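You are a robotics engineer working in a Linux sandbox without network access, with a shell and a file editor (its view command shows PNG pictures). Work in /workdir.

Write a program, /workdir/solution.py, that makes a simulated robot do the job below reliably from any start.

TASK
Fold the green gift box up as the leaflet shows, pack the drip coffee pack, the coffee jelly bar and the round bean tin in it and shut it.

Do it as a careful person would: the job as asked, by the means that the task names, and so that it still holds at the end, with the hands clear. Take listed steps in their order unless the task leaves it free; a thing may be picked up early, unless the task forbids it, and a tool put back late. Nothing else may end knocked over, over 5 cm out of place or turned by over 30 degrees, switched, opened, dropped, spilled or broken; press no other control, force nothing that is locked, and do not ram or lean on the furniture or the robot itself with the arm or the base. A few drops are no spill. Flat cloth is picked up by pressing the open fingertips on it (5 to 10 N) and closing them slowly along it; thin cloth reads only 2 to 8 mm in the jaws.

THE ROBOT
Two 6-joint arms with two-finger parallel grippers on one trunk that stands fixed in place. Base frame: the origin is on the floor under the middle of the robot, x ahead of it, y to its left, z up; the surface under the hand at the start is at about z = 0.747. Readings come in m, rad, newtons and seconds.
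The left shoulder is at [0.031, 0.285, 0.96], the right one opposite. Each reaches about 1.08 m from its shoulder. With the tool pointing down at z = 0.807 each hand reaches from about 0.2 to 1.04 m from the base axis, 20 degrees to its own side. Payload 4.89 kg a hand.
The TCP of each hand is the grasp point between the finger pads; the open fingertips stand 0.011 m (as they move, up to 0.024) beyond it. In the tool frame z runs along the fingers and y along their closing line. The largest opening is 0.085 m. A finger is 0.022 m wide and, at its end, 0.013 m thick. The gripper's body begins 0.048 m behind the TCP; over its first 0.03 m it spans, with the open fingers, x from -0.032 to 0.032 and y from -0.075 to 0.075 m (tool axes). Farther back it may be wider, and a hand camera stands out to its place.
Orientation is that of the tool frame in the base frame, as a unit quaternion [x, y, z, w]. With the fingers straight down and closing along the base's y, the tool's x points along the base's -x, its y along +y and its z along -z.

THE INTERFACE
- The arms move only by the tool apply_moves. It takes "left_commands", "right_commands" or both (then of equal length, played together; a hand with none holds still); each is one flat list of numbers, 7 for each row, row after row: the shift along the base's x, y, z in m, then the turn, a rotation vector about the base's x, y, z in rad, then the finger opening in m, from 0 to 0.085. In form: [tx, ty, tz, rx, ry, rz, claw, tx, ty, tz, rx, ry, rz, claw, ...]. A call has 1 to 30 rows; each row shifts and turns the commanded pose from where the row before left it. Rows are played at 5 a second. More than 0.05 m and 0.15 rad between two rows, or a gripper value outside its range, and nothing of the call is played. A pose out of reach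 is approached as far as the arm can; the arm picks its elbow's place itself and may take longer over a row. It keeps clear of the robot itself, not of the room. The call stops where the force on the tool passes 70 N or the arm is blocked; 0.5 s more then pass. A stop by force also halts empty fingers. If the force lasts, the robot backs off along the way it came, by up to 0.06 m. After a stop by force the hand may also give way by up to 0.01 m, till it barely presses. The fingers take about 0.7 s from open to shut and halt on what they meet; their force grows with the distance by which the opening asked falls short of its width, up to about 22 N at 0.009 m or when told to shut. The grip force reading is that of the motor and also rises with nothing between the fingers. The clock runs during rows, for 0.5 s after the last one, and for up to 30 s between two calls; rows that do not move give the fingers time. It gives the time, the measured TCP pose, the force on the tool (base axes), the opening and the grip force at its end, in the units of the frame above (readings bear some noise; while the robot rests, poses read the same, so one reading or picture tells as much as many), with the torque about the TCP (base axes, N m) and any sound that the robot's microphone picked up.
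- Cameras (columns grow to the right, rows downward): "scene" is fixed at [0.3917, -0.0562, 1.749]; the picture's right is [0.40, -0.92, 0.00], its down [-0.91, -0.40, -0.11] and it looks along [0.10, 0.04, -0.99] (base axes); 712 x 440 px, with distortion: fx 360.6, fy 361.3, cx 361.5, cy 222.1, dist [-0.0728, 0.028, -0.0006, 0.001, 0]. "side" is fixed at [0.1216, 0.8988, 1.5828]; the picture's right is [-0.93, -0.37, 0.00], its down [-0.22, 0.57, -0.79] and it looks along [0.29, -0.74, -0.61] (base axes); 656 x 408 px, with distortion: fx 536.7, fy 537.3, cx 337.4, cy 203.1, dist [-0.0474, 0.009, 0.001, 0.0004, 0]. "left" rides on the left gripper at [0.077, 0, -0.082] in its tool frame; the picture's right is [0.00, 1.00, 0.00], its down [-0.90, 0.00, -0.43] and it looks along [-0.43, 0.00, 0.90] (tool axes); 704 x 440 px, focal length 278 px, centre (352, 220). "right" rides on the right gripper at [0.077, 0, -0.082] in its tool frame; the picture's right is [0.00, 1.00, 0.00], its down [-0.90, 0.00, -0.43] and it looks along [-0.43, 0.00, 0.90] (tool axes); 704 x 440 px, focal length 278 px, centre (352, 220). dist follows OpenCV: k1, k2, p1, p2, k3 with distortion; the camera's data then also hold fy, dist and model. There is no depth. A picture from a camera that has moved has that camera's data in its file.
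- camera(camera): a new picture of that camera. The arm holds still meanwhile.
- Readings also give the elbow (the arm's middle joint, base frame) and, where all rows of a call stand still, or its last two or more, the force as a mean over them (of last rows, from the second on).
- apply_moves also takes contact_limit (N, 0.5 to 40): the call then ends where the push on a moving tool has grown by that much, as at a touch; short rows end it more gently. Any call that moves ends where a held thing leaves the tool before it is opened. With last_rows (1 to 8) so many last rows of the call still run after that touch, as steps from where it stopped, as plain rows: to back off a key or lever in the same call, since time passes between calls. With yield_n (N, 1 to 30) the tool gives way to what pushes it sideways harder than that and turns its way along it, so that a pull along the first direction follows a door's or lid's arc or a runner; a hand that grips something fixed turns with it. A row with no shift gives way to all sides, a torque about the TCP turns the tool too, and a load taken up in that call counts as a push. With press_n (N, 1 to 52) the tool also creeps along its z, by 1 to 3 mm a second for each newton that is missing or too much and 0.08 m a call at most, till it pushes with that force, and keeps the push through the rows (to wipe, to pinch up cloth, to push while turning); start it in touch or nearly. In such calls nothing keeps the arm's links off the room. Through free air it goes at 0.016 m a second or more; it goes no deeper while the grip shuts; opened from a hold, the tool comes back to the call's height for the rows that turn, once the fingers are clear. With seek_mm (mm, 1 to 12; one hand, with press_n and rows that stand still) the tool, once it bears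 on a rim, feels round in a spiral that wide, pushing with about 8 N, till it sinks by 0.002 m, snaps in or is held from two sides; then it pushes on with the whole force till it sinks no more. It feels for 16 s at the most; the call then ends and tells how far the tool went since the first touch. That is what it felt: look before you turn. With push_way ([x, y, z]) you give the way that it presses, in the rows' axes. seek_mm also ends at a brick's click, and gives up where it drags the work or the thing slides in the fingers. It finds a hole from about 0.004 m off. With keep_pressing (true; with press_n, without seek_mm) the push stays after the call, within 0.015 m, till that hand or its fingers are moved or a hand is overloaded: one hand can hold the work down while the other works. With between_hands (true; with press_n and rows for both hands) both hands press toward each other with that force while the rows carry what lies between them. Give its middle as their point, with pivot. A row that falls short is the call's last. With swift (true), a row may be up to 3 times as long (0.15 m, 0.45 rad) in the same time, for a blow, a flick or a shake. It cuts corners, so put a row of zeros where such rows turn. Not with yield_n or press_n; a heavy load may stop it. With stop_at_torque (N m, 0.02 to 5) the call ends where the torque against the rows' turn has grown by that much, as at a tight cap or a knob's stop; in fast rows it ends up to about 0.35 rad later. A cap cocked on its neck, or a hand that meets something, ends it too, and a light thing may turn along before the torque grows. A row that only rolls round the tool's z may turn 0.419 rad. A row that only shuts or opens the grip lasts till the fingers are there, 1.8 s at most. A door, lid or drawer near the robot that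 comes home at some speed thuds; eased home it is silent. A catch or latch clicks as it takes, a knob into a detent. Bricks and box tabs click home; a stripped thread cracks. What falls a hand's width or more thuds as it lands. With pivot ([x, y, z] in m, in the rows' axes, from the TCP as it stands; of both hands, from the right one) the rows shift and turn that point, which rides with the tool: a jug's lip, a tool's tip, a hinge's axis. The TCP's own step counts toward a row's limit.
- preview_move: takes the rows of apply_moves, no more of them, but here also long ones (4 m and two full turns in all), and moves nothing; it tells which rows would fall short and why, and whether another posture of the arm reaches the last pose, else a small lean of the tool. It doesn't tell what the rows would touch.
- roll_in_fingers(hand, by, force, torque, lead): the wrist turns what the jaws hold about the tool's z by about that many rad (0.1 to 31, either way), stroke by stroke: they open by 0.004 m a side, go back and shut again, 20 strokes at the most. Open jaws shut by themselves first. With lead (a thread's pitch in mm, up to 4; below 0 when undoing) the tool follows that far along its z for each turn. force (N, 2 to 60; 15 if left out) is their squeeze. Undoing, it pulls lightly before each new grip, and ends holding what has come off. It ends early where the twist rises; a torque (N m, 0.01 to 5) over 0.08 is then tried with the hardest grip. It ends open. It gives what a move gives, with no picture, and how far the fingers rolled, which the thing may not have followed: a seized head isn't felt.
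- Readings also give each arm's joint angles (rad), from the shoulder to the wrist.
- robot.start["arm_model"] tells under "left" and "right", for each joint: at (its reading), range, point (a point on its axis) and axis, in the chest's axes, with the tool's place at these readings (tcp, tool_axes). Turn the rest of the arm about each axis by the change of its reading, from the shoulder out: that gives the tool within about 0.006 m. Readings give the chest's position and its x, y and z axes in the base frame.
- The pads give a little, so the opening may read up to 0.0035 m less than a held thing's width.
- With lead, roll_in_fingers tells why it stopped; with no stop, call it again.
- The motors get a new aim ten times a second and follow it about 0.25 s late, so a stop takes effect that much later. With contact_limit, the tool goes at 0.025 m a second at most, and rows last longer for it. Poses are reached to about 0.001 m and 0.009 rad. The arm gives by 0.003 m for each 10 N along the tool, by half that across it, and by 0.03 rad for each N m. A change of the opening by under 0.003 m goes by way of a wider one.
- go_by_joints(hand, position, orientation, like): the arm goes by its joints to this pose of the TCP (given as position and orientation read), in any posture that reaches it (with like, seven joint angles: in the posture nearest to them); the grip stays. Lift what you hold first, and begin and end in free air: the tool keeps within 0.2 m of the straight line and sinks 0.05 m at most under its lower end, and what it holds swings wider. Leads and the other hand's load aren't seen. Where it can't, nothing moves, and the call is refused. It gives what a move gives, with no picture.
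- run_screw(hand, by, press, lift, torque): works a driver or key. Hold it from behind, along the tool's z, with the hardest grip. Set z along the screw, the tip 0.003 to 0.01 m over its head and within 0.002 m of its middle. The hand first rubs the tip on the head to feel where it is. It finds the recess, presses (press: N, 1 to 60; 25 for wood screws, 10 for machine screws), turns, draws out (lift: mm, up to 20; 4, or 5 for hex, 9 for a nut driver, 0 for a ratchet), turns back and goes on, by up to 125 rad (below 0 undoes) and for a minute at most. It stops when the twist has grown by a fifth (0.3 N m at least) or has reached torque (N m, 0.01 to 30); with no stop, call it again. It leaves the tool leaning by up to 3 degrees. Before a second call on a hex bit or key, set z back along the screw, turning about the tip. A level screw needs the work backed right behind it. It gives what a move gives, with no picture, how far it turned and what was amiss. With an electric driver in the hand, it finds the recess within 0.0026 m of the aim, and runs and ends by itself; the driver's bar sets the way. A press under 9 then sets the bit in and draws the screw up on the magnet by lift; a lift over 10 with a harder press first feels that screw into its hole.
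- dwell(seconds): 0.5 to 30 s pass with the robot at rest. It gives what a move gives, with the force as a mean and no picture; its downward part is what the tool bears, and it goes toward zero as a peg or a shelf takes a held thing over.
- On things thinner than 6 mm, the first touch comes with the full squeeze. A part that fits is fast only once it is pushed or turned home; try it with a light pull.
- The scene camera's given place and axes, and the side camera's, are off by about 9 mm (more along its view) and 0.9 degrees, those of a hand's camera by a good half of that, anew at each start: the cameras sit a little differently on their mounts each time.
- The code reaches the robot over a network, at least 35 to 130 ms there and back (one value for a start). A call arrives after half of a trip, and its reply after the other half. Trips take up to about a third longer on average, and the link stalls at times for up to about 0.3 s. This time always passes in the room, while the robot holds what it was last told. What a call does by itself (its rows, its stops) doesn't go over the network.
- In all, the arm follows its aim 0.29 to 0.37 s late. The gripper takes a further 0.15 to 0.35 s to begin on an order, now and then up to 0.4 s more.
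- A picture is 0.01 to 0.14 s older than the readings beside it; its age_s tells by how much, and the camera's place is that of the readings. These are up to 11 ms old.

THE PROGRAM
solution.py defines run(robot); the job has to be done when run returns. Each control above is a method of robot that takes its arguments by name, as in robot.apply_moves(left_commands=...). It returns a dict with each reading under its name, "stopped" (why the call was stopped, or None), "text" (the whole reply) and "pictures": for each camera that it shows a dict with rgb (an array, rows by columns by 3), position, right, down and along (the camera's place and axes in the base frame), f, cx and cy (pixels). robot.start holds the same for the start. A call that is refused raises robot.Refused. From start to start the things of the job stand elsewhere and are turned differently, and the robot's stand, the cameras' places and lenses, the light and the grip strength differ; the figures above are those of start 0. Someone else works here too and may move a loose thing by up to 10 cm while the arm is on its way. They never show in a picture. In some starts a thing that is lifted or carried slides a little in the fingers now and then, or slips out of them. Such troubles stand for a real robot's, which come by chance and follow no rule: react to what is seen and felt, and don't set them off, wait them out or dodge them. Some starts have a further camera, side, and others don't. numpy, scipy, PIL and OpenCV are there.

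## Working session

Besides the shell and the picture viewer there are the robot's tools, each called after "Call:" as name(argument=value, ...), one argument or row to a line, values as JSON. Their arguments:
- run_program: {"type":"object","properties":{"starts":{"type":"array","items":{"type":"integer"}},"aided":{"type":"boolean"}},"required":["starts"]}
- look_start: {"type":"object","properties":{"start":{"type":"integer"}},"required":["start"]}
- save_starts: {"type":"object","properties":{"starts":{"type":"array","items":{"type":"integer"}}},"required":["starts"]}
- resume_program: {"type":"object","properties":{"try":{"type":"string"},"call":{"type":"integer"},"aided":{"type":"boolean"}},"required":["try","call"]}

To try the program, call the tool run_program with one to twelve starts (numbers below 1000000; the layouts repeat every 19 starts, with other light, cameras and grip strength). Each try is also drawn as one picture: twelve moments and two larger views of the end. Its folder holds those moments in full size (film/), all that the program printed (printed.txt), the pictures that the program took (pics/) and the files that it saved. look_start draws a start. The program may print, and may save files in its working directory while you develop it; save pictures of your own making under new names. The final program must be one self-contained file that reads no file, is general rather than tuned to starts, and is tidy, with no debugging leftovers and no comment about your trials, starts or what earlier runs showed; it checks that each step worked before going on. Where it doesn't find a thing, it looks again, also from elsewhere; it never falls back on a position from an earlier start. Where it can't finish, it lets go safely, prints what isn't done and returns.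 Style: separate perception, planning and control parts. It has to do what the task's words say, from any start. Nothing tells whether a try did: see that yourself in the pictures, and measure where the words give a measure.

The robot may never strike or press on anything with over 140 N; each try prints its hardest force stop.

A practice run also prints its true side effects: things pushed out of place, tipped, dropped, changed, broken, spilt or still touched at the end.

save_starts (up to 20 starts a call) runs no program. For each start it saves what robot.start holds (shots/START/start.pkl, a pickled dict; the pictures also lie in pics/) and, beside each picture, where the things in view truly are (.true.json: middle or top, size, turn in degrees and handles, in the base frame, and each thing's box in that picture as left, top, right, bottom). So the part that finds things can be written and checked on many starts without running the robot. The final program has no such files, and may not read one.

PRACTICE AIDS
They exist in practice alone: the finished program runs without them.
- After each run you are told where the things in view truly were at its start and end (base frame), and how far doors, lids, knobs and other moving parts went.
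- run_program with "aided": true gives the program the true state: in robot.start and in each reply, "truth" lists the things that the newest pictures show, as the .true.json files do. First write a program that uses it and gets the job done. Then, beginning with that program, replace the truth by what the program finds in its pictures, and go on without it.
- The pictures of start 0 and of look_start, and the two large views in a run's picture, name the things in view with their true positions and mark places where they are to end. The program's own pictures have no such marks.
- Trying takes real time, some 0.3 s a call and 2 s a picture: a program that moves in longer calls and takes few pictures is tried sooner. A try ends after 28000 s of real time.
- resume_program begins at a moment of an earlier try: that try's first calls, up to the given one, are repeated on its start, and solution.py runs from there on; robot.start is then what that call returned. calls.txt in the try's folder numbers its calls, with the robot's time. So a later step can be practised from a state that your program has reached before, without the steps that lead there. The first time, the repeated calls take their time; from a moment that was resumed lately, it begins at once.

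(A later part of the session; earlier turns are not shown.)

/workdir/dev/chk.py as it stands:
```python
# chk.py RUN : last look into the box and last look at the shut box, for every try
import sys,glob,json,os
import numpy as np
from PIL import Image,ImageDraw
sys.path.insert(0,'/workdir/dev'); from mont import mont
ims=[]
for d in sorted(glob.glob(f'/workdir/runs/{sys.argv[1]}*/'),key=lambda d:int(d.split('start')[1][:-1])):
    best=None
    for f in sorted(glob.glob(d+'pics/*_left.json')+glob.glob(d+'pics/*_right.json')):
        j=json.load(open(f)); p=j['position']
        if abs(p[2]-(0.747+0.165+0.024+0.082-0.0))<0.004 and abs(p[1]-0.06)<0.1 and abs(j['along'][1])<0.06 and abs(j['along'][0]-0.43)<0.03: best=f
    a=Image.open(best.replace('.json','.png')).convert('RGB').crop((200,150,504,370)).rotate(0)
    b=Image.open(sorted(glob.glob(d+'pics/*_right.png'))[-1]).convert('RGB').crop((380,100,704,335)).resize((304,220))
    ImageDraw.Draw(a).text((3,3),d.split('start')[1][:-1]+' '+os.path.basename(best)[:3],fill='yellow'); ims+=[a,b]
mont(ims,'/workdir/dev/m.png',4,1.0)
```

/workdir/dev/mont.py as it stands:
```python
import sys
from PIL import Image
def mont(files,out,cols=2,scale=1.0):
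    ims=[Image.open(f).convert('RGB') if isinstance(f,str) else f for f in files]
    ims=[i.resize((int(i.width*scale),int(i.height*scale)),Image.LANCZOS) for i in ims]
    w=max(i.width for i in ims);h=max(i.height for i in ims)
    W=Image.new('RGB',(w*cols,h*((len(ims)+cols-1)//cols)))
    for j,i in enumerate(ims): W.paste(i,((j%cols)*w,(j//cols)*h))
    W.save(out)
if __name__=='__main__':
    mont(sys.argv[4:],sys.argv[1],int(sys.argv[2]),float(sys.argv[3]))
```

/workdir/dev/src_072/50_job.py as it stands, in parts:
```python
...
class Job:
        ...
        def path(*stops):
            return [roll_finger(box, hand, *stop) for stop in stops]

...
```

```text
truly, at the start (base frame, m): green gift box middle [0.707, 0.159, 0.748], turned -61.0 degrees; drip coffee pack middle [0.71, 0.468, 0.758], turned -36.0 degrees; green gift box inside top [0.71, 0.161, 0.749], turned -61.0 degrees; coffee jelly bar middle [0.882, 0.33, 0.759], turned -61.0 degrees; round bean tin middle [0.702, -0.23, 0.758], turned -28.0 degrees; green gift box left inner wall middle [0.613, 0.326, 0.748], turned to -0.0 degrees (shut 90.0, open 0.0); green gift box left wall top middle [0.63, 0.296, 0.748], turned to -0.0 degrees (shut 90.0, open 0.0); green gift box left outer wall middle [0.646, 0.267, 0.748], turned to 0.0 degrees (shut 90.0, open 0.0); green gift box left front ear middle [0.576, 0.216, 0.748], turned to 0.0 degrees (shut 90.0, open 0.0); green gift box left back ear middle [0.726, 0.3, 0.748], turned to 0.0 degrees (shut 90.0, open 0.0); green gift box right front ear middle [0.687, 0.018, 0.748], turned to -0.0 degrees (shut 90.0, open 0.0); green gift box front wall middle [0.63, 0.116, 0.748], turned to 0.0 degrees (shut 90.0, open 0.0); green gift box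 left lid wing middle [0.808, 0.339, 0.748], turned to 0.0 degrees (shut 90.0, open 0.0); green gift box right outer wall middle [0.767, 0.052, 0.748], turned to -0.0 degrees (shut 90.0, open 0.0); green gift box right wall top middle [0.784, 0.022, 0.748], turned to -0.0 degrees (shut 90.0, open 0.0); green gift box right inner wall middle [0.8, -0.007, 0.748], turned to -0.0 degrees (shut 90.0, open 0.0)
truly, at the end (base frame, m): green gift box middle [0.591, 0.066, 0.748], turned -95.0 degrees; drip coffee pack middle [0.596, 0.116, 0.76], turned -6.0 degrees; green gift box inside top [0.595, 0.066, 0.749], turned -95.0 degrees; coffee jelly bar middle [0.583, 0.006, 0.759], turned -5.0 degrees; green gift box left wall top middle [0.598, 0.155, 0.812], turned to 88.8 degrees (shut 90.0, open 0.0); green gift box right wall top middle [0.583, -0.022, 0.812], turned to 88.4 degrees (shut 90.0, open 0.0); green gift box left lid wing middle [0.597, 0.149, 0.789], turned to 89.0 degrees (shut 90.0, open 0.0); green gift box right lid wing middle [0.583, -0.016, 0.789], turned to 89.0 degrees (shut 90.0, open 0.0); green gift box left outer wall middle [0.598, 0.157, 0.78], turned to 89.6 degrees (shut 90.0, open 0.0); green gift box right outer wall middle [0.583, -0.024, 0.78], turned to 89.6 degrees (shut 90.0, open 0.0); green gift box left front ear middle [0.566, 0.157, 0.779], turned to 89.5 degrees (shut 90.0, open 0.0); green gift box left inner wall middle [0.598, 0.152, 0.781], turned to 90.5 degrees (shut 90.0, open 0.0); green gift box right inner wall middle [0.584, -0.019, 0.781], turned to 90.9 degrees (shut 90.0, open 0.0); green gift box right back ear middle [0.614, -0.025, 0.778], turned to 89.5 degrees (shut 90.0, open 0.0); green gift box left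 back ear middle [0.629, 0.152, 0.778], turned to 89.5 degrees (shut 90.0, open 0.0); green gift box right front ear middle [0.551, -0.019, 0.779], turned to 89.5 degrees (shut 90.0, open 0.0)
truly, parts that move: green gift box left inner wall turns from 90 (shut) to 0 (open) degrees: -0 at the start, -0 to 97.9 on the way, 90.5 at the end; green gift box left wall top turns from 90 (shut) to 0 (open) degrees: -0 at the start, -0.1 to 102.8 on the way, 88.8 at the end; green gift box left outer wall turns from 90 (shut) to 0 (open) degrees: 0 at the start, -0.6 to 90.4 on the way, 89.6 at the end; green gift box left front ear turns from 90 (shut) to 0 (open) degrees: 0 at the start, 0 to 134.1 on the way, 89.5 at the end; green gift box left back ear turns from 90 (shut) to 0 (open) degrees: 0 at the start, 0 to 138.7 on the way, 89.5 at the end; green gift box right front ear turns from 90 (shut) to 0 (open) degrees: -0 at the start, -0 to 135.8 on the way, 89.5 at the end; green gift box front wall turns from 90 (shut) to 0 (open) degrees: 0 at the start, -25.8 to 136.9 on the way, 88.5 at the end; green gift box left lid wing turns from 90 (shut) to 0 (open) degrees: 0 at the start, 0 to 94.4 on the way, 89 at the end
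The box is folded, packed and shut.

start 238: the program ran to its end; ended at 754 s after 475 calls; force stops 0; side effects: none; picture: runs/072_start238/film.png
truly, at the start (base frame, m): green gift box middle [0.677, -0.052, 0.748], turned -98.0 degrees; drip coffee pack middle [0.665, 0.262, 0.758], turned 97.0 degrees; green gift box inside top [0.681, -0.052, 0.749], turned -98.0 degrees; coffee jelly bar middle [0.722, 0.346, 0.757], turned -180.0 degrees; round bean tin middle [0.62, -0.37, 0.758], turned -73.0 degrees; green gift box right wall top middle [0.654, -0.207, 0.748], turned to 0.0 degrees (shut 90.0, open 0.0); green gift box right inner wall middle [0.649, -0.241, 0.748], turned to 0.0 degrees (shut 90.0, open 0.0); green gift box right outer wall middle [0.659, -0.173, 0.748], turned to -0.0 degrees (shut 90.0, open 0.0); green gift box right back ear middle [0.746, -0.176, 0.748], turned to 0.0 degrees (shut 90.0, open 0.0); green gift box right front ear middle [0.575, -0.151, 0.748], turned to -0.0 degrees (shut 90.0, open 0.0); green gift box right lid wing middle [0.835, -0.183, 0.748], turned to 0.0 degrees (shut 90.0, open 0.0); green gift box back wall middle [0.764, -0.065, 0.748], turned to -0.0 degrees (shut 90.0, open 0.0); green gift box left inner wall middle [0.705, 0.137, 0.748], turned to 0.0 degrees (shut 90.0, open 0.0); green gift box front wall middle [0.59, -0.039, 0.748], turned to 0.0 degrees (shut 90.0, open 0.0); green gift box left wall top middle [0.7, 0.104, 0.748], turned to 0.0 degrees (shut 90.0, open 0.0); green gift box lid middle [0.85, -0.077, 0.748], turned to -0.0 degrees (shut 90.0, open 0.0)
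truly, at the end (base frame, m): green gift box middle [0.643, 0.072, 0.748], turned -92.0 degrees; drip coffee pack middle [0.641, 0.126, 0.76], turned 178.0 degrees; green gift box inside top [0.647, 0.072, 0.749], turned -92.0 degrees; coffee jelly bar middle [0.64, 0.014, 0.759], turned 179.0 degrees; round bean tin middle [0.643, 0.063, 0.76], turned -78.0 degrees; green gift box left wall top middle [0.647, 0.161, 0.812], turned to 88.4 degrees (shut 90.0, open 0.0); green gift box right wall top middle [0.64, -0.016, 0.812], turned to 88.2 degrees (shut 90.0, open 0.0); green gift box left lid wing middle [0.649, 0.155, 0.789], turned to 89.0 degrees (shut 90.0, open 0.0); green gift box right lid wing middle [0.643, -0.01, 0.789], turned to 89.0 degrees (shut 90.0, open 0.0); green gift box left outer wall middle [0.647, 0.163, 0.78], turned to 89.6 degrees (shut 90.0, open 0.0); green gift box left inner wall middle [0.647, 0.158, 0.781], turned to 91.0 degrees (shut 90.0, open 0.0); green gift box right outer wall middle [0.64, -0.018, 0.78], turned to 89.6 degrees (shut 90.0, open 0.0); green gift box left front ear middle [0.615, 0.162, 0.779], turned to 89.5 degrees (shut 90.0, open 0.0); green gift box left back ear middle [0.679, 0.16, 0.779], turned to 89.5 degrees (shut 90.0, open 0.0); green gift box right inner wall middle [0.64, -0.013, 0.781], turned to 91.1 degrees (shut 90.0, open 0.0); green gift box right back ear middle [0.673, -0.017, 0.779], turned to 89.5 degrees (shut 90.0, open 0.0)
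truly, parts that move: green gift box right wall top turns from 90 (shut) to 0 (open) degrees: 0 at the start, -0.2 to 103.2 on the way, 88.2 at the end; green gift box right inner wall turns from 90 (shut) to 0 (open) degrees: 0 at the start, 0 to 107.2 on the way, 91.1 at the end; green gift box right outer wall turns from 90 (shut) to 0 (open) degrees: -0 at the start, -0.4 to 90.5 on the way, 89.6 at the end; green gift box right back ear turns from 90 (shut) to 0 (open) degrees: 0 at the start, 0 to 138.6 on the way, 89.5 at the end; green gift box right front ear turns from 90 (shut) to 0 (open) degrees: -0 at the start, -0 to 133 on the way, 89.5 at the end; green gift box right lid wing turns from 90 (shut) to 0 (open) degrees: 0 at the start, -8.9 to 91.7 on the way, 89 at the end; green gift box back wall turns from 90 (shut) to 0 (open) degrees: -0 at the start, -0 to 136.2 on the way, 87.3 at the end; green gift box left inner wall turns from 90 (shut) to 0 (open) degrees: 0 at the start, 0 to 93.2 on the way, 91 at the end
The box is folded, packed and shut.

start 240: the program ran to its end; ended at 714 s after 469 calls; force stops 0; side effects: none; picture: runs/072_start240/film.png
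truly, at the start (base frame, m): green gift box middle [0.662, 0.08, 0.748], turned -96.0 degrees; drip coffee pack middle [0.75, 0.351, 0.758], turned -55.0 degrees; green gift box inside top [0.666, 0.08, 0.749], turned -96.0 degrees; coffee jelly bar middle [0.854, 0.253, 0.757], turned 98.0 degrees; round bean tin middle [0.706, -0.396, 0.758], turned 154.0 degrees; green gift box right inner wall middle [0.642, -0.11, 0.748], turned to 0.0 degrees (shut 90.0, open 0.0); green gift box right wall top middle [0.645, -0.076, 0.748], turned to 0.0 degrees (shut 90.0, open 0.0); green gift box right outer wall middle [0.649, -0.042, 0.748], turned to -0.0 degrees (shut 90.0, open 0.0); green gift box left front ear middle [0.588, 0.202, 0.748], turned to -0.0 degrees (shut 90.0, open 0.0); green gift box left inner wall middle [0.683, 0.27, 0.748], turned to 0.0 degrees (shut 90.0, open 0.0); green gift box right back ear middle [0.736, -0.042, 0.748], turned to 0.0 degrees (shut 90.0, open 0.0); green gift box left wall top middle [0.679, 0.236, 0.748], turned to 0.0 degrees (shut 90.0, open 0.0); green gift box right front ear middle [0.564, -0.023, 0.748], turned to -0.0 degrees (shut 90.0, open 0.0); green gift box left outer wall middle [0.675, 0.202, 0.748], turned to -0.0 degrees (shut 90.0, open 0.0); green gift box right lid wing middle [0.826, -0.045, 0.748], turned to 0.0 degrees (shut 90.0, open 0.0); green gift box front wall middle [0.575, 0.089, 0.748], turned to 0.0 degrees (shut 90.0, open 0.0)
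truly, at the end (base frame, m): green gift box middle [0.608, 0.067, 0.748], turned -94.0 degrees; drip coffee pack middle [0.603, 0.115, 0.76], turned -1.0 degrees; green gift box inside top [0.612, 0.067, 0.749], turned -94.0 degrees; coffee jelly bar middle [0.602, 0.003, 0.759], turned 174.0 degrees; round bean tin middle [0.61, 0.058, 0.76], turned 149.0 degrees; green gift box left wall top middle [0.614, 0.155, 0.812], turned to 87.2 degrees (shut 90.0, open 0.0); green gift box right wall top middle [0.602, -0.022, 0.812], turned to 88.8 degrees (shut 90.0, open 0.0); green gift box left lid wing middle [0.615, 0.15, 0.788], turned to 89.0 degrees (shut 90.0, open 0.0); green gift box left outer wall middle [0.614, 0.158, 0.78], turned to 89.6 degrees (shut 90.0, open 0.0); green gift box right lid wing middle [0.604, -0.016, 0.788], turned to 89.0 degrees (shut 90.0, open 0.0); green gift box left inner wall middle [0.614, 0.153, 0.781], turned to 92.1 degrees (shut 90.0, open 0.0); green gift box right outer wall middle [0.602, -0.024, 0.78], turned to 89.6 degrees (shut 90.0, open 0.0); green gift box left front ear middle [0.582, 0.158, 0.779], turned to 89.5 degrees (shut 90.0, open 0.0); green gift box right back ear middle [0.634, -0.024, 0.779], turned to 89.5 degrees (shut 90.0, open 0.0); green gift box right inner wall middle [0.602, -0.019, 0.781], turned to 90.6 degrees (shut 90.0, open 0.0); green gift box left back ear middle [0.646, 0.153, 0.779], turned to 89.5 degrees (shut 90.0, open 0.0)
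truly, parts that move: green gift box right inner wall turns from 90 (shut) to 0 (open) degrees: 0 at the start, 0 to 96.1 on the way, 90.6 at the end; green gift box right wall top turns from 90 (shut) to 0 (open) degrees: 0 at the start, -0.4 to 102.7 on the way, 88.8 at the end; green gift box right outer wall turns from 90 (shut) to 0 (open) degrees: -0 at the start, -0.4 to 92.3 on the way, 89.6 at the end; green gift box left front ear turns from 90 (shut) to 0 (open) degrees: -0 at the start, -0 to 134.7 on the way, 89.5 at the end; green gift box left inner wall turns from 90 (shut) to 0 (open) degrees: 0 at the start, 0 to 92.9 on the way, 92.1 at the end; green gift box right back ear turns from 90 (shut) to 0 (open) degrees: 0 at the start, 0 to 140.5 on the way, 89.5 at the end; green gift box left wall top turns from 90 (shut) to 0 (open) degrees: 0 at the start, -0.1 to 103.4 on the way, 87.2 at the end; green gift box right front ear turns from 90 (shut) to 0 (open) degrees: -0 at the start, -0 to 134.4 on the way, 89.5 at the end
The box is folded, packed and shut.

start 244: the program ran to its end; ended at 773 s after 504 calls; force stops 0; side effects: none; picture: runs/072_start244/film.png
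truly, at the start (base frame, m): green gift box middle [0.596, 0.024, 0.748], turned -112.0 degrees; drip coffee pack middle [0.554, 0.315, 0.758], turned -90.0 degrees; green gift box inside top [0.6, 0.022, 0.749], turned -112.0 degrees; coffee jelly bar middle [0.682, 0.266, 0.758], turned -71.0 degrees; round bean tin middle [0.526, -0.252, 0.758], turned -167.0 degrees; green gift box right wall top middle [0.538, -0.122, 0.748], turned to 0.0 degrees (shut 90.0, open 0.0); green gift box right outer wall middle [0.55, -0.09, 0.748], turned to -0.0 degrees (shut 90.0, open 0.0); green gift box right inner wall middle [0.525, -0.154, 0.748], turned to 0.0 degrees (shut 90.0, open 0.0); green gift box right back ear middle [0.634, -0.114, 0.748], turned to 0.0 degrees (shut 90.0, open 0.0); green gift box right front ear middle [0.474, -0.049, 0.748], turned to -0.0 degrees (shut 90.0, open 0.0); green gift box right lid wing middle [0.72, -0.141, 0.748], turned to 0.0 degrees (shut 90.0, open 0.0); green gift box back wall middle [0.678, -0.009, 0.748], turned to -0.0 degrees (shut 90.0, open 0.0); green gift box left inner wall middle [0.668, 0.201, 0.748], turned to -0.0 degrees (shut 90.0, open 0.0); green gift box front wall middle [0.515, 0.056, 0.748], turned to 0.0 degrees (shut 90.0, open 0.0); green gift box left wall top middle [0.655, 0.17, 0.748], turned to -0.0 degrees (shut 90.0, open 0.0); green gift box left front ear middle [0.559, 0.161, 0.748], turned to -0.0 degrees (shut 90.0, open 0.0)
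truly, at the end (base frame, m): green gift box middle [0.596, 0.063, 0.748], turned -89.0 degrees; drip coffee pack middle [0.595, 0.115, 0.76], turned -179.0 degrees; green gift box inside top [0.6, 0.063, 0.749], turned -89.0 degrees; coffee jelly bar middle [0.592, 0.005, 0.759], turned 0.0 degrees; round bean tin middle [0.595, 0.054, 0.76], turned -171.0 degrees; green gift box left wall top middle [0.594, 0.152, 0.812], turned to 88.4 degrees (shut 90.0, open 0.0); green gift box right wall top middle [0.597, -0.026, 0.812], turned to 88.3 degrees (shut 90.0, open 0.0); green gift box left lid wing middle [0.593, 0.146, 0.789], turned to 89.0 degrees (shut 90.0, open 0.0); green gift box right lid wing middle [0.595, -0.02, 0.789], turned to 89.0 degrees (shut 90.0, open 0.0); green gift box left outer wall middle [0.594, 0.154, 0.78], turned to 89.6 degrees (shut 90.0, open 0.0); green gift box right outer wall middle [0.597, -0.028, 0.78], turned to 89.6 degrees (shut 90.0, open 0.0); green gift box left inner wall middle [0.594, 0.149, 0.781], turned to 91.0 degrees (shut 90.0, open 0.0); green gift box right inner wall middle [0.597, -0.023, 0.781], turned to 91.0 degrees (shut 90.0, open 0.0); green gift box right front ear middle [0.565, -0.026, 0.779], turned to 89.5 degrees (shut 90.0, open 0.0); green gift box left front ear middle [0.562, 0.151, 0.779], turned to 89.5 degrees (shut 90.0, open 0.0); green gift box left back ear middle [0.625, 0.152, 0.778], turned to 89.5 degrees (shut 90.0, open 0.0)
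truly, parts that move: green gift box right wall top turns from 90 (shut) to 0 (open) degrees: 0 at the start, -0.1 to 103.7 on the way, 88.3 at the end; green gift box right outer wall turns from 90 (shut) to 0 (open) degrees: -0 at the start, -0.5 to 90.4 on the way, 89.6 at the end; green gift box right inner wall turns from 90 (shut) to 0 (open) degrees: 0 at the start, 0 to 95.7 on the way, 91 at the end; green gift box right back ear turns from 90 (shut) to 0 (open) degrees: 0 at the start, 0 to 139.6 on the way, 89.5 at the end; green gift box right front ear turns from 90 (shut) to 0 (open) degrees: -0 at the start, -0 to 135.5 on the way, 89.5 at the end; green gift box right lid wing turns from 90 (shut) to 0 (open) degrees: 0 at the start, -10.2 to 94.3 on the way, 89 at the end; green gift box back wall turns from 90 (shut) to 0 (open) degrees: -0 at the start, -0 to 134.8 on the way, 91.1 at the end; green gift box left inner wall turns from 90 (shut) to 0 (open) degrees: -0 at the start, -0 to 96.8 on the way, 91 at the end
The box is folded, packed and shut.

start 247: the program ran to its end; ended at 778 s after 512 calls; force stops 0; side effects: none; picture: runs/072_start247/film.png
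truly, at the start (base frame, m): green gift box middle [0.391, -0.059, 0.748], turned -87.0 degrees; drip coffee pack middle [0.584, 0.166, 0.758], turned -165.0 degrees; green gift box inside top [0.395, -0.058, 0.749], turned -87.0 degrees; coffee jelly bar middle [0.552, 0.256, 0.757], turned 16.0 degrees; round bean tin middle [0.524, -0.279, 0.758], turned -25.0 degrees; leaflet middle [0.759, -0.46, 0.88], turned -90.0 degrees; green gift box left lid wing middle [0.561, 0.058, 0.748], turned to 0.0 degrees (shut 90.0, open 0.0); green gift box left inner wall middle [0.38, 0.132, 0.748], turned to 0.0 degrees (shut 90.0, open 0.0); green gift box right lid wing middle [0.573, -0.155, 0.748], turned to 0.0 degrees (shut 90.0, open 0.0); green gift box left back ear middle [0.471, 0.06, 0.748], turned to 0.0 degrees (shut 90.0, open 0.0); green gift box left wall top middle [0.382, 0.098, 0.748], turned to 0.0 degrees (shut 90.0, open 0.0); green gift box left outer wall middle [0.384, 0.064, 0.748], turned to -0.0 degrees (shut 90.0, open 0.0); green gift box right back ear middle [0.484, -0.167, 0.748], turned to 0.0 degrees (shut 90.0, open 0.0); green gift box tuck flap middle [0.649, -0.043, 0.748], turned to -0.0 degrees (shut 90.0, open 0.0); green gift box lid middle [0.566, -0.048, 0.748], turned to -0.0 degrees (shut 90.0, open 0.0); green gift box right inner wall middle [0.402, -0.249, 0.748], turned to 0.0 degrees (shut 90.0, open 0.0)
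truly, at the end (base frame, m): green gift box middle [0.598, 0.022, 0.748], turned -93.0 degrees; drip coffee pack middle [0.6, 0.075, 0.76], turned 176.0 degrees; coffee jelly bar middle [0.594, -0.037, 0.759], turned -2.0 degrees; round bean tin middle [0.597, 0.012, 0.76], turned -28.0 degrees; green gift box left wall top middle [0.602, 0.11, 0.812], turned to 88.8 degrees (shut 90.0, open 0.0); green gift box right wall top middle [0.594, -0.067, 0.812], turned to 88.3 degrees (shut 90.0, open 0.0); green gift box left lid wing middle [0.601, 0.104, 0.789], turned to 89.0 degrees (shut 90.0, open 0.0); green gift box right lid wing middle [0.594, -0.061, 0.789], turned to 89.0 degrees (shut 90.0, open 0.0); green gift box left outer wall middle [0.602, 0.113, 0.78], turned to 89.6 degrees (shut 90.0, open 0.0); green gift box right outer wall middle [0.594, -0.069, 0.78], turned to 89.6 degrees (shut 90.0, open 0.0); green gift box left inner wall middle [0.602, 0.107, 0.781], turned to 90.6 degrees (shut 90.0, open 0.0); green gift box left front ear middle [0.571, 0.112, 0.778], turned to 89.5 degrees (shut 90.0, open 0.0); green gift box right inner wall middle [0.594, -0.064, 0.781], turned to 91.1 degrees (shut 90.0, open 0.0); green gift box right back ear middle [0.625, -0.068, 0.778], turned to 89.5 degrees (shut 90.0, open 0.0); green gift box left back ear middle [0.633, 0.109, 0.778], turned to 89.5 degrees (shut 90.0, open 0.0); green gift box right front ear middle [0.563, -0.065, 0.778], turned to 89.5 degrees (shut 90.0, open 0.0)
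truly, parts that move: green gift box left lid wing turns from 90 (shut) to 0 (open) degrees: 0 at the start, 0 to 93.5 on the way, 89 at the end; green gift box left inner wall turns from 90 (shut) to 0 (open) degrees: 0 at the start, 0 to 94.6 on the way, 90.6 at the end; green gift box right lid wing turns from 90 (shut) to 0 (open) degrees: 0 at the start, -8.5 to 94 on the way, 89 at the end; green gift box left back ear turns from 90 (shut) to 0 (open) degrees: 0 at the start, 0 to 136.6 on the way, 89.5 at the end; green gift box left wall top turns from 90 (shut) to 0 (open) degrees: 0 at the start, -0.4 to 103.2 on the way, 88.8 at the end; green gift box left outer wall turns from 90 (shut) to 0 (open) degrees: -0 at the start, -0 to 90.4 on the way, 89.6 at the end; green gift box right back ear turns from 90 (shut) to 0 (open) degrees: 0 at the start, 0 to 136.7 on the way, 89.5 at the end; green gift box tuck flap turns from 90 (shut) to 0 (open) degrees: -0 at the start, -0 to 136.3 on the way, 91.3 at the end
The box is folded, packed and shut.

start 265: the program ran to its end; ended at 714 s after 490 calls; force stops 0; side effects: none; picture: runs/072_start265/film.png
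truly, at the start (base frame, m): green gift box middle [0.549, 0.041, 0.748], turned -150.0 degrees; drip coffee pack middle [0.638, 0.278, 0.758], turned 162.0 degrees; green gift box inside top [0.551, 0.038, 0.749], turned -150.0 degrees; coffee jelly bar middle [0.491, 0.367, 0.757], turned 136.0 degrees; round bean tin middle [0.599, -0.309, 0.758], turned 116.0 degrees; green gift box right lid wing middle [0.546, -0.164, 0.748], turned to 0.0 degrees (shut 90.0, open 0.0); green gift box right back ear middle [0.495, -0.09, 0.748], turned to 0.0 degrees (shut 90.0, open 0.0); green gift box back wall middle [0.593, -0.034, 0.748], turned to -0.0 degrees (shut 90.0, open 0.0); green gift box lid middle [0.637, -0.109, 0.748], turned to -0.0 degrees (shut 90.0, open 0.0); green gift box right outer wall middle [0.443, -0.021, 0.748], turned to -0.0 degrees (shut 90.0, open 0.0); green gift box tuck flap middle [0.68, -0.181, 0.748], turned to -0.0 degrees (shut 90.0, open 0.0); green gift box right wall top middle [0.413, -0.038, 0.748], turned to -0.0 degrees (shut 90.0, open 0.0); green gift box right inner wall middle [0.384, -0.056, 0.748], turned to -0.0 degrees (shut 90.0, open 0.0); green gift box left lid wing middle [0.73, -0.056, 0.748], turned to 0.0 degrees (shut 90.0, open 0.0); green gift box left back ear middle [0.69, 0.024, 0.748], turned to 0.0 degrees (shut 90.0, open 0.0); green gift box left front ear middle [0.602, 0.173, 0.748], turned to -0.0 degrees (shut 90.0, open 0.0)
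truly, at the end (base frame, m): green gift box middle [0.606, 0.077, 0.748], turned -95.0 degrees; drip coffee pack middle [0.61, 0.127, 0.76], turned 175.0 degrees; green gift box inside top [0.61, 0.076, 0.749], turned -95.0 degrees; coffee jelly bar middle [0.594, 0.016, 0.759], turned 170.0 degrees; round bean tin middle [0.604, 0.064, 0.76], turned 113.0 degrees; green gift box left wall top middle [0.614, 0.165, 0.812], turned to 87.8 degrees (shut 90.0, open 0.0); green gift box right wall top middle [0.599, -0.012, 0.812], turned to 88.4 degrees (shut 90.0, open 0.0); green gift box left lid wing middle [0.613, 0.159, 0.792], turned to 89.0 degrees (shut 90.0, open 0.0); green gift box right lid wing middle [0.598, -0.006, 0.792], turned to 89.0 degrees (shut 90.0, open 0.0); green gift box left outer wall middle [0.614, 0.167, 0.78], turned to 89.6 degrees (shut 90.0, open 0.0); green gift box left inner wall middle [0.614, 0.162, 0.781], turned to 91.6 degrees (shut 90.0, open 0.0); green gift box left front ear middle [0.583, 0.168, 0.778], turned to 89.5 degrees (shut 90.0, open 0.0); green gift box right outer wall middle [0.599, -0.014, 0.78], turned to 89.6 degrees (shut 90.0, open 0.0); green gift box left back ear middle [0.645, 0.162, 0.779], turned to 89.5 degrees (shut 90.0, open 0.0); green gift box right back ear middle [0.63, -0.014, 0.779], turned to 89.5 degrees (shut 90.0, open 0.0); green gift box right inner wall middle [0.599, -0.009, 0.781], turned to 91.0 degrees (shut 90.0, open 0.0)
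truly, parts that move: green gift box right lid wing turns from 90 (shut) to 0 (open) degrees: 0 at the start, -9.1 to 93.5 on the way, 89 at the end; green gift box right back ear turns from 90 (shut) to 0 (open) degrees: 0 at the start, 0 to 137.3 on the way, 89.5 at the end; green gift box back wall turns from 90 (shut) to 0 (open) degrees: -0 at the start, -0 to 132.7 on the way, 89.4 at the end; green gift box lid turns from 90 (shut) to 0 (open) degrees: -0 at the start, -7.5 to 86.5 on the way, 86.5 at the end; green gift box right outer wall turns from 90 (shut) to 0 (open) degrees: -0 at the start, -0 to 90.4 on the way, 89.6 at the end; green gift box tuck flap turns from 90 (shut) to 0 (open) degrees: -0 at the start, -0 to 138.4 on the way, 92.8 at the end; green gift box right wall top turns from 90 (shut) to 0 (open) degrees: -0 at the start, -0.1 to 103.6 on the way, 88.4 at the end; green gift box right inner wall turns from 90 (shut) to 0 (open) degrees: -0 at the start, -0.1 to 95.4 on the way, 91 at the end
The box is folded, packed and shut.

start 280: the program ran to its end; ended at 711 s after 481 calls; force stops 0; side effects: none; picture: runs/072_start280/film.png
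truly, at the start (base frame, m): green gift box middle [0.748, -0.01, 0.748], turned -36.0 degrees; drip coffee pack middle [0.669, 0.207, 0.758], turned 22.0 degrees; green gift box inside top [0.75, -0.007, 0.749], turned -36.0 degrees; coffee jelly bar middle [0.822, 0.326, 0.757], turned -119.0 degrees; round bean tin middle [0.707, -0.296, 0.758], turned -104.0 degrees; green gift box left lid wing middle [0.765, 0.194, 0.748], turned to 0.0 degrees (shut 90.0, open 0.0); green gift box left back ear middle [0.707, 0.126, 0.748], turned to 0.0 degrees (shut 90.0, open 0.0); green gift box left inner wall middle [0.593, 0.102, 0.748], turned to -0.0 degrees (shut 90.0, open 0.0); green gift box left wall top middle [0.621, 0.082, 0.748], turned to -0.0 degrees (shut 90.0, open 0.0); green gift box left outer wall middle [0.648, 0.062, 0.748], turned to -0.0 degrees (shut 90.0, open 0.0); green gift box lid middle [0.851, 0.131, 0.748], turned to -0.0 degrees (shut 90.0, open 0.0); green gift box tuck flap middle [0.9, 0.198, 0.748], turned to -0.0 degrees (shut 90.0, open 0.0); green gift box left front ear middle [0.605, -0.013, 0.748], turned to -0.0 degrees (shut 90.0, open 0.0); green gift box back wall middle [0.8, 0.061, 0.748], turned to -0.0 degrees (shut 90.0, open 0.0); green gift box front wall middle [0.696, -0.081, 0.748], turned to 0.0 degrees (shut 90.0, open 0.0); green gift box right front ear middle [0.788, -0.147, 0.748], turned to -0.0 degrees (shut 90.0, open 0.0)
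truly, at the end (base frame, m): green gift box middle [0.664, 0.075, 0.748], turned -93.0 degrees; drip coffee pack middle [0.667, 0.128, 0.76], turned -3.0 degrees; green gift box inside top [0.668, 0.074, 0.749], turned -93.0 degrees; round bean tin middle [0.666, 0.066, 0.76], turned -106.0 degrees; green gift box left wall top middle [0.669, 0.163, 0.812], turned to 88.2 degrees (shut 90.0, open 0.0); green gift box right wall top middle [0.658, -0.014, 0.812], turned to 88.7 degrees (shut 90.0, open 0.0); green gift box left lid wing middle [0.668, 0.157, 0.788], turned to 89.0 degrees (shut 90.0, open 0.0); green gift box right lid wing middle [0.659, -0.008, 0.788], turned to 89.0 degrees (shut 90.0, open 0.0); green gift box left outer wall middle [0.669, 0.166, 0.78], turned to 89.6 degrees (shut 90.0, open 0.0); green gift box right outer wall middle [0.658, -0.016, 0.78], turned to 89.6 degrees (shut 90.0, open 0.0); green gift box left inner wall middle [0.668, 0.16, 0.781], turned to 91.1 degrees (shut 90.0, open 0.0); green gift box left front ear middle [0.637, 0.165, 0.779], turned to 89.5 degrees (shut 90.0, open 0.0); green gift box right inner wall middle [0.659, -0.011, 0.781], turned to 90.6 degrees (shut 90.0, open 0.0); green gift box right back ear middle [0.69, -0.016, 0.778], turned to 89.5 degrees (shut 90.0, open 0.0); green gift box left back ear middle [0.7, 0.161, 0.778], turned to 89.5 degrees (shut 90.0, open 0.0); green gift box right front ear middle [0.627, -0.012, 0.779], turned to 89.5 degrees (shut 90.0, open 0.0)
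truly, parts that move: green gift box left lid wing turns from 90 (shut) to 0 (open) degrees: 0 at the start, 0 to 96.2 on the way, 89 at the end; green gift box left back ear turns from 90 (shut) to 0 (open) degrees: 0 at the start, 0 to 139.2 on the way, 89.5 at the end; green gift box left inner wall turns from 90 (shut) to 0 (open) degrees: -0 at the start, -0 to 94.6 on the way, 91.1 at the end; green gift box left wall top turns from 90 (shut) to 0 (open) degrees: -0 at the start, -0.1 to 102.6 on the way, 88.2 at the end; green gift box left outer wall turns from 90 (shut) to 0 (open) degrees: -0 at the start, -0 to 90.5 on the way, 89.6 at the end; green gift box lid turns from 90 (shut) to 0 (open) degrees: -0 at the start, -8.1 to 89.4 on the way, 89.4 at the end; green gift box tuck flap turns from 90 (shut) to 0 (open) degrees: -0 at the start, -0 to 136.8 on the way, 90.1 at the end; green gift box left front ear turns from 90 (shut) to 0 (open) degrees: -0 at the start, -0 to 134.1 on the way, 89.5 at the end
The box is folded, packed and shut.
```

```bash
cd /workdir; python3 dev/chk.py 072; cp dev/m.png dev/m072.png; ls runs/072_start265/film; python3 - <<'E'
import glob,os
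from PIL import Image
import sys; sys.path.insert(0,'/workdir/dev')
from mont import mont
ims=[]
for s in (265,280):
    fs=sorted(glob.glob(f'/workdir/runs/072_start{s}/pics/*.png'),key=lambda f:int(os.path.basename(f).split('_')[0]))
    ims+=[f for f in fs[-2:]]
mont(ims,'/workdir/dev/m.png',2,0.9)
E
```

```text
00_0s.png
01_63s.png
02_148s.png
03_255s.png
04_348s.png
05_421s.png
06_501s.png
07_547s.png
08_584s.png
09_605s.png
10_664s.png
11_714s.png
```

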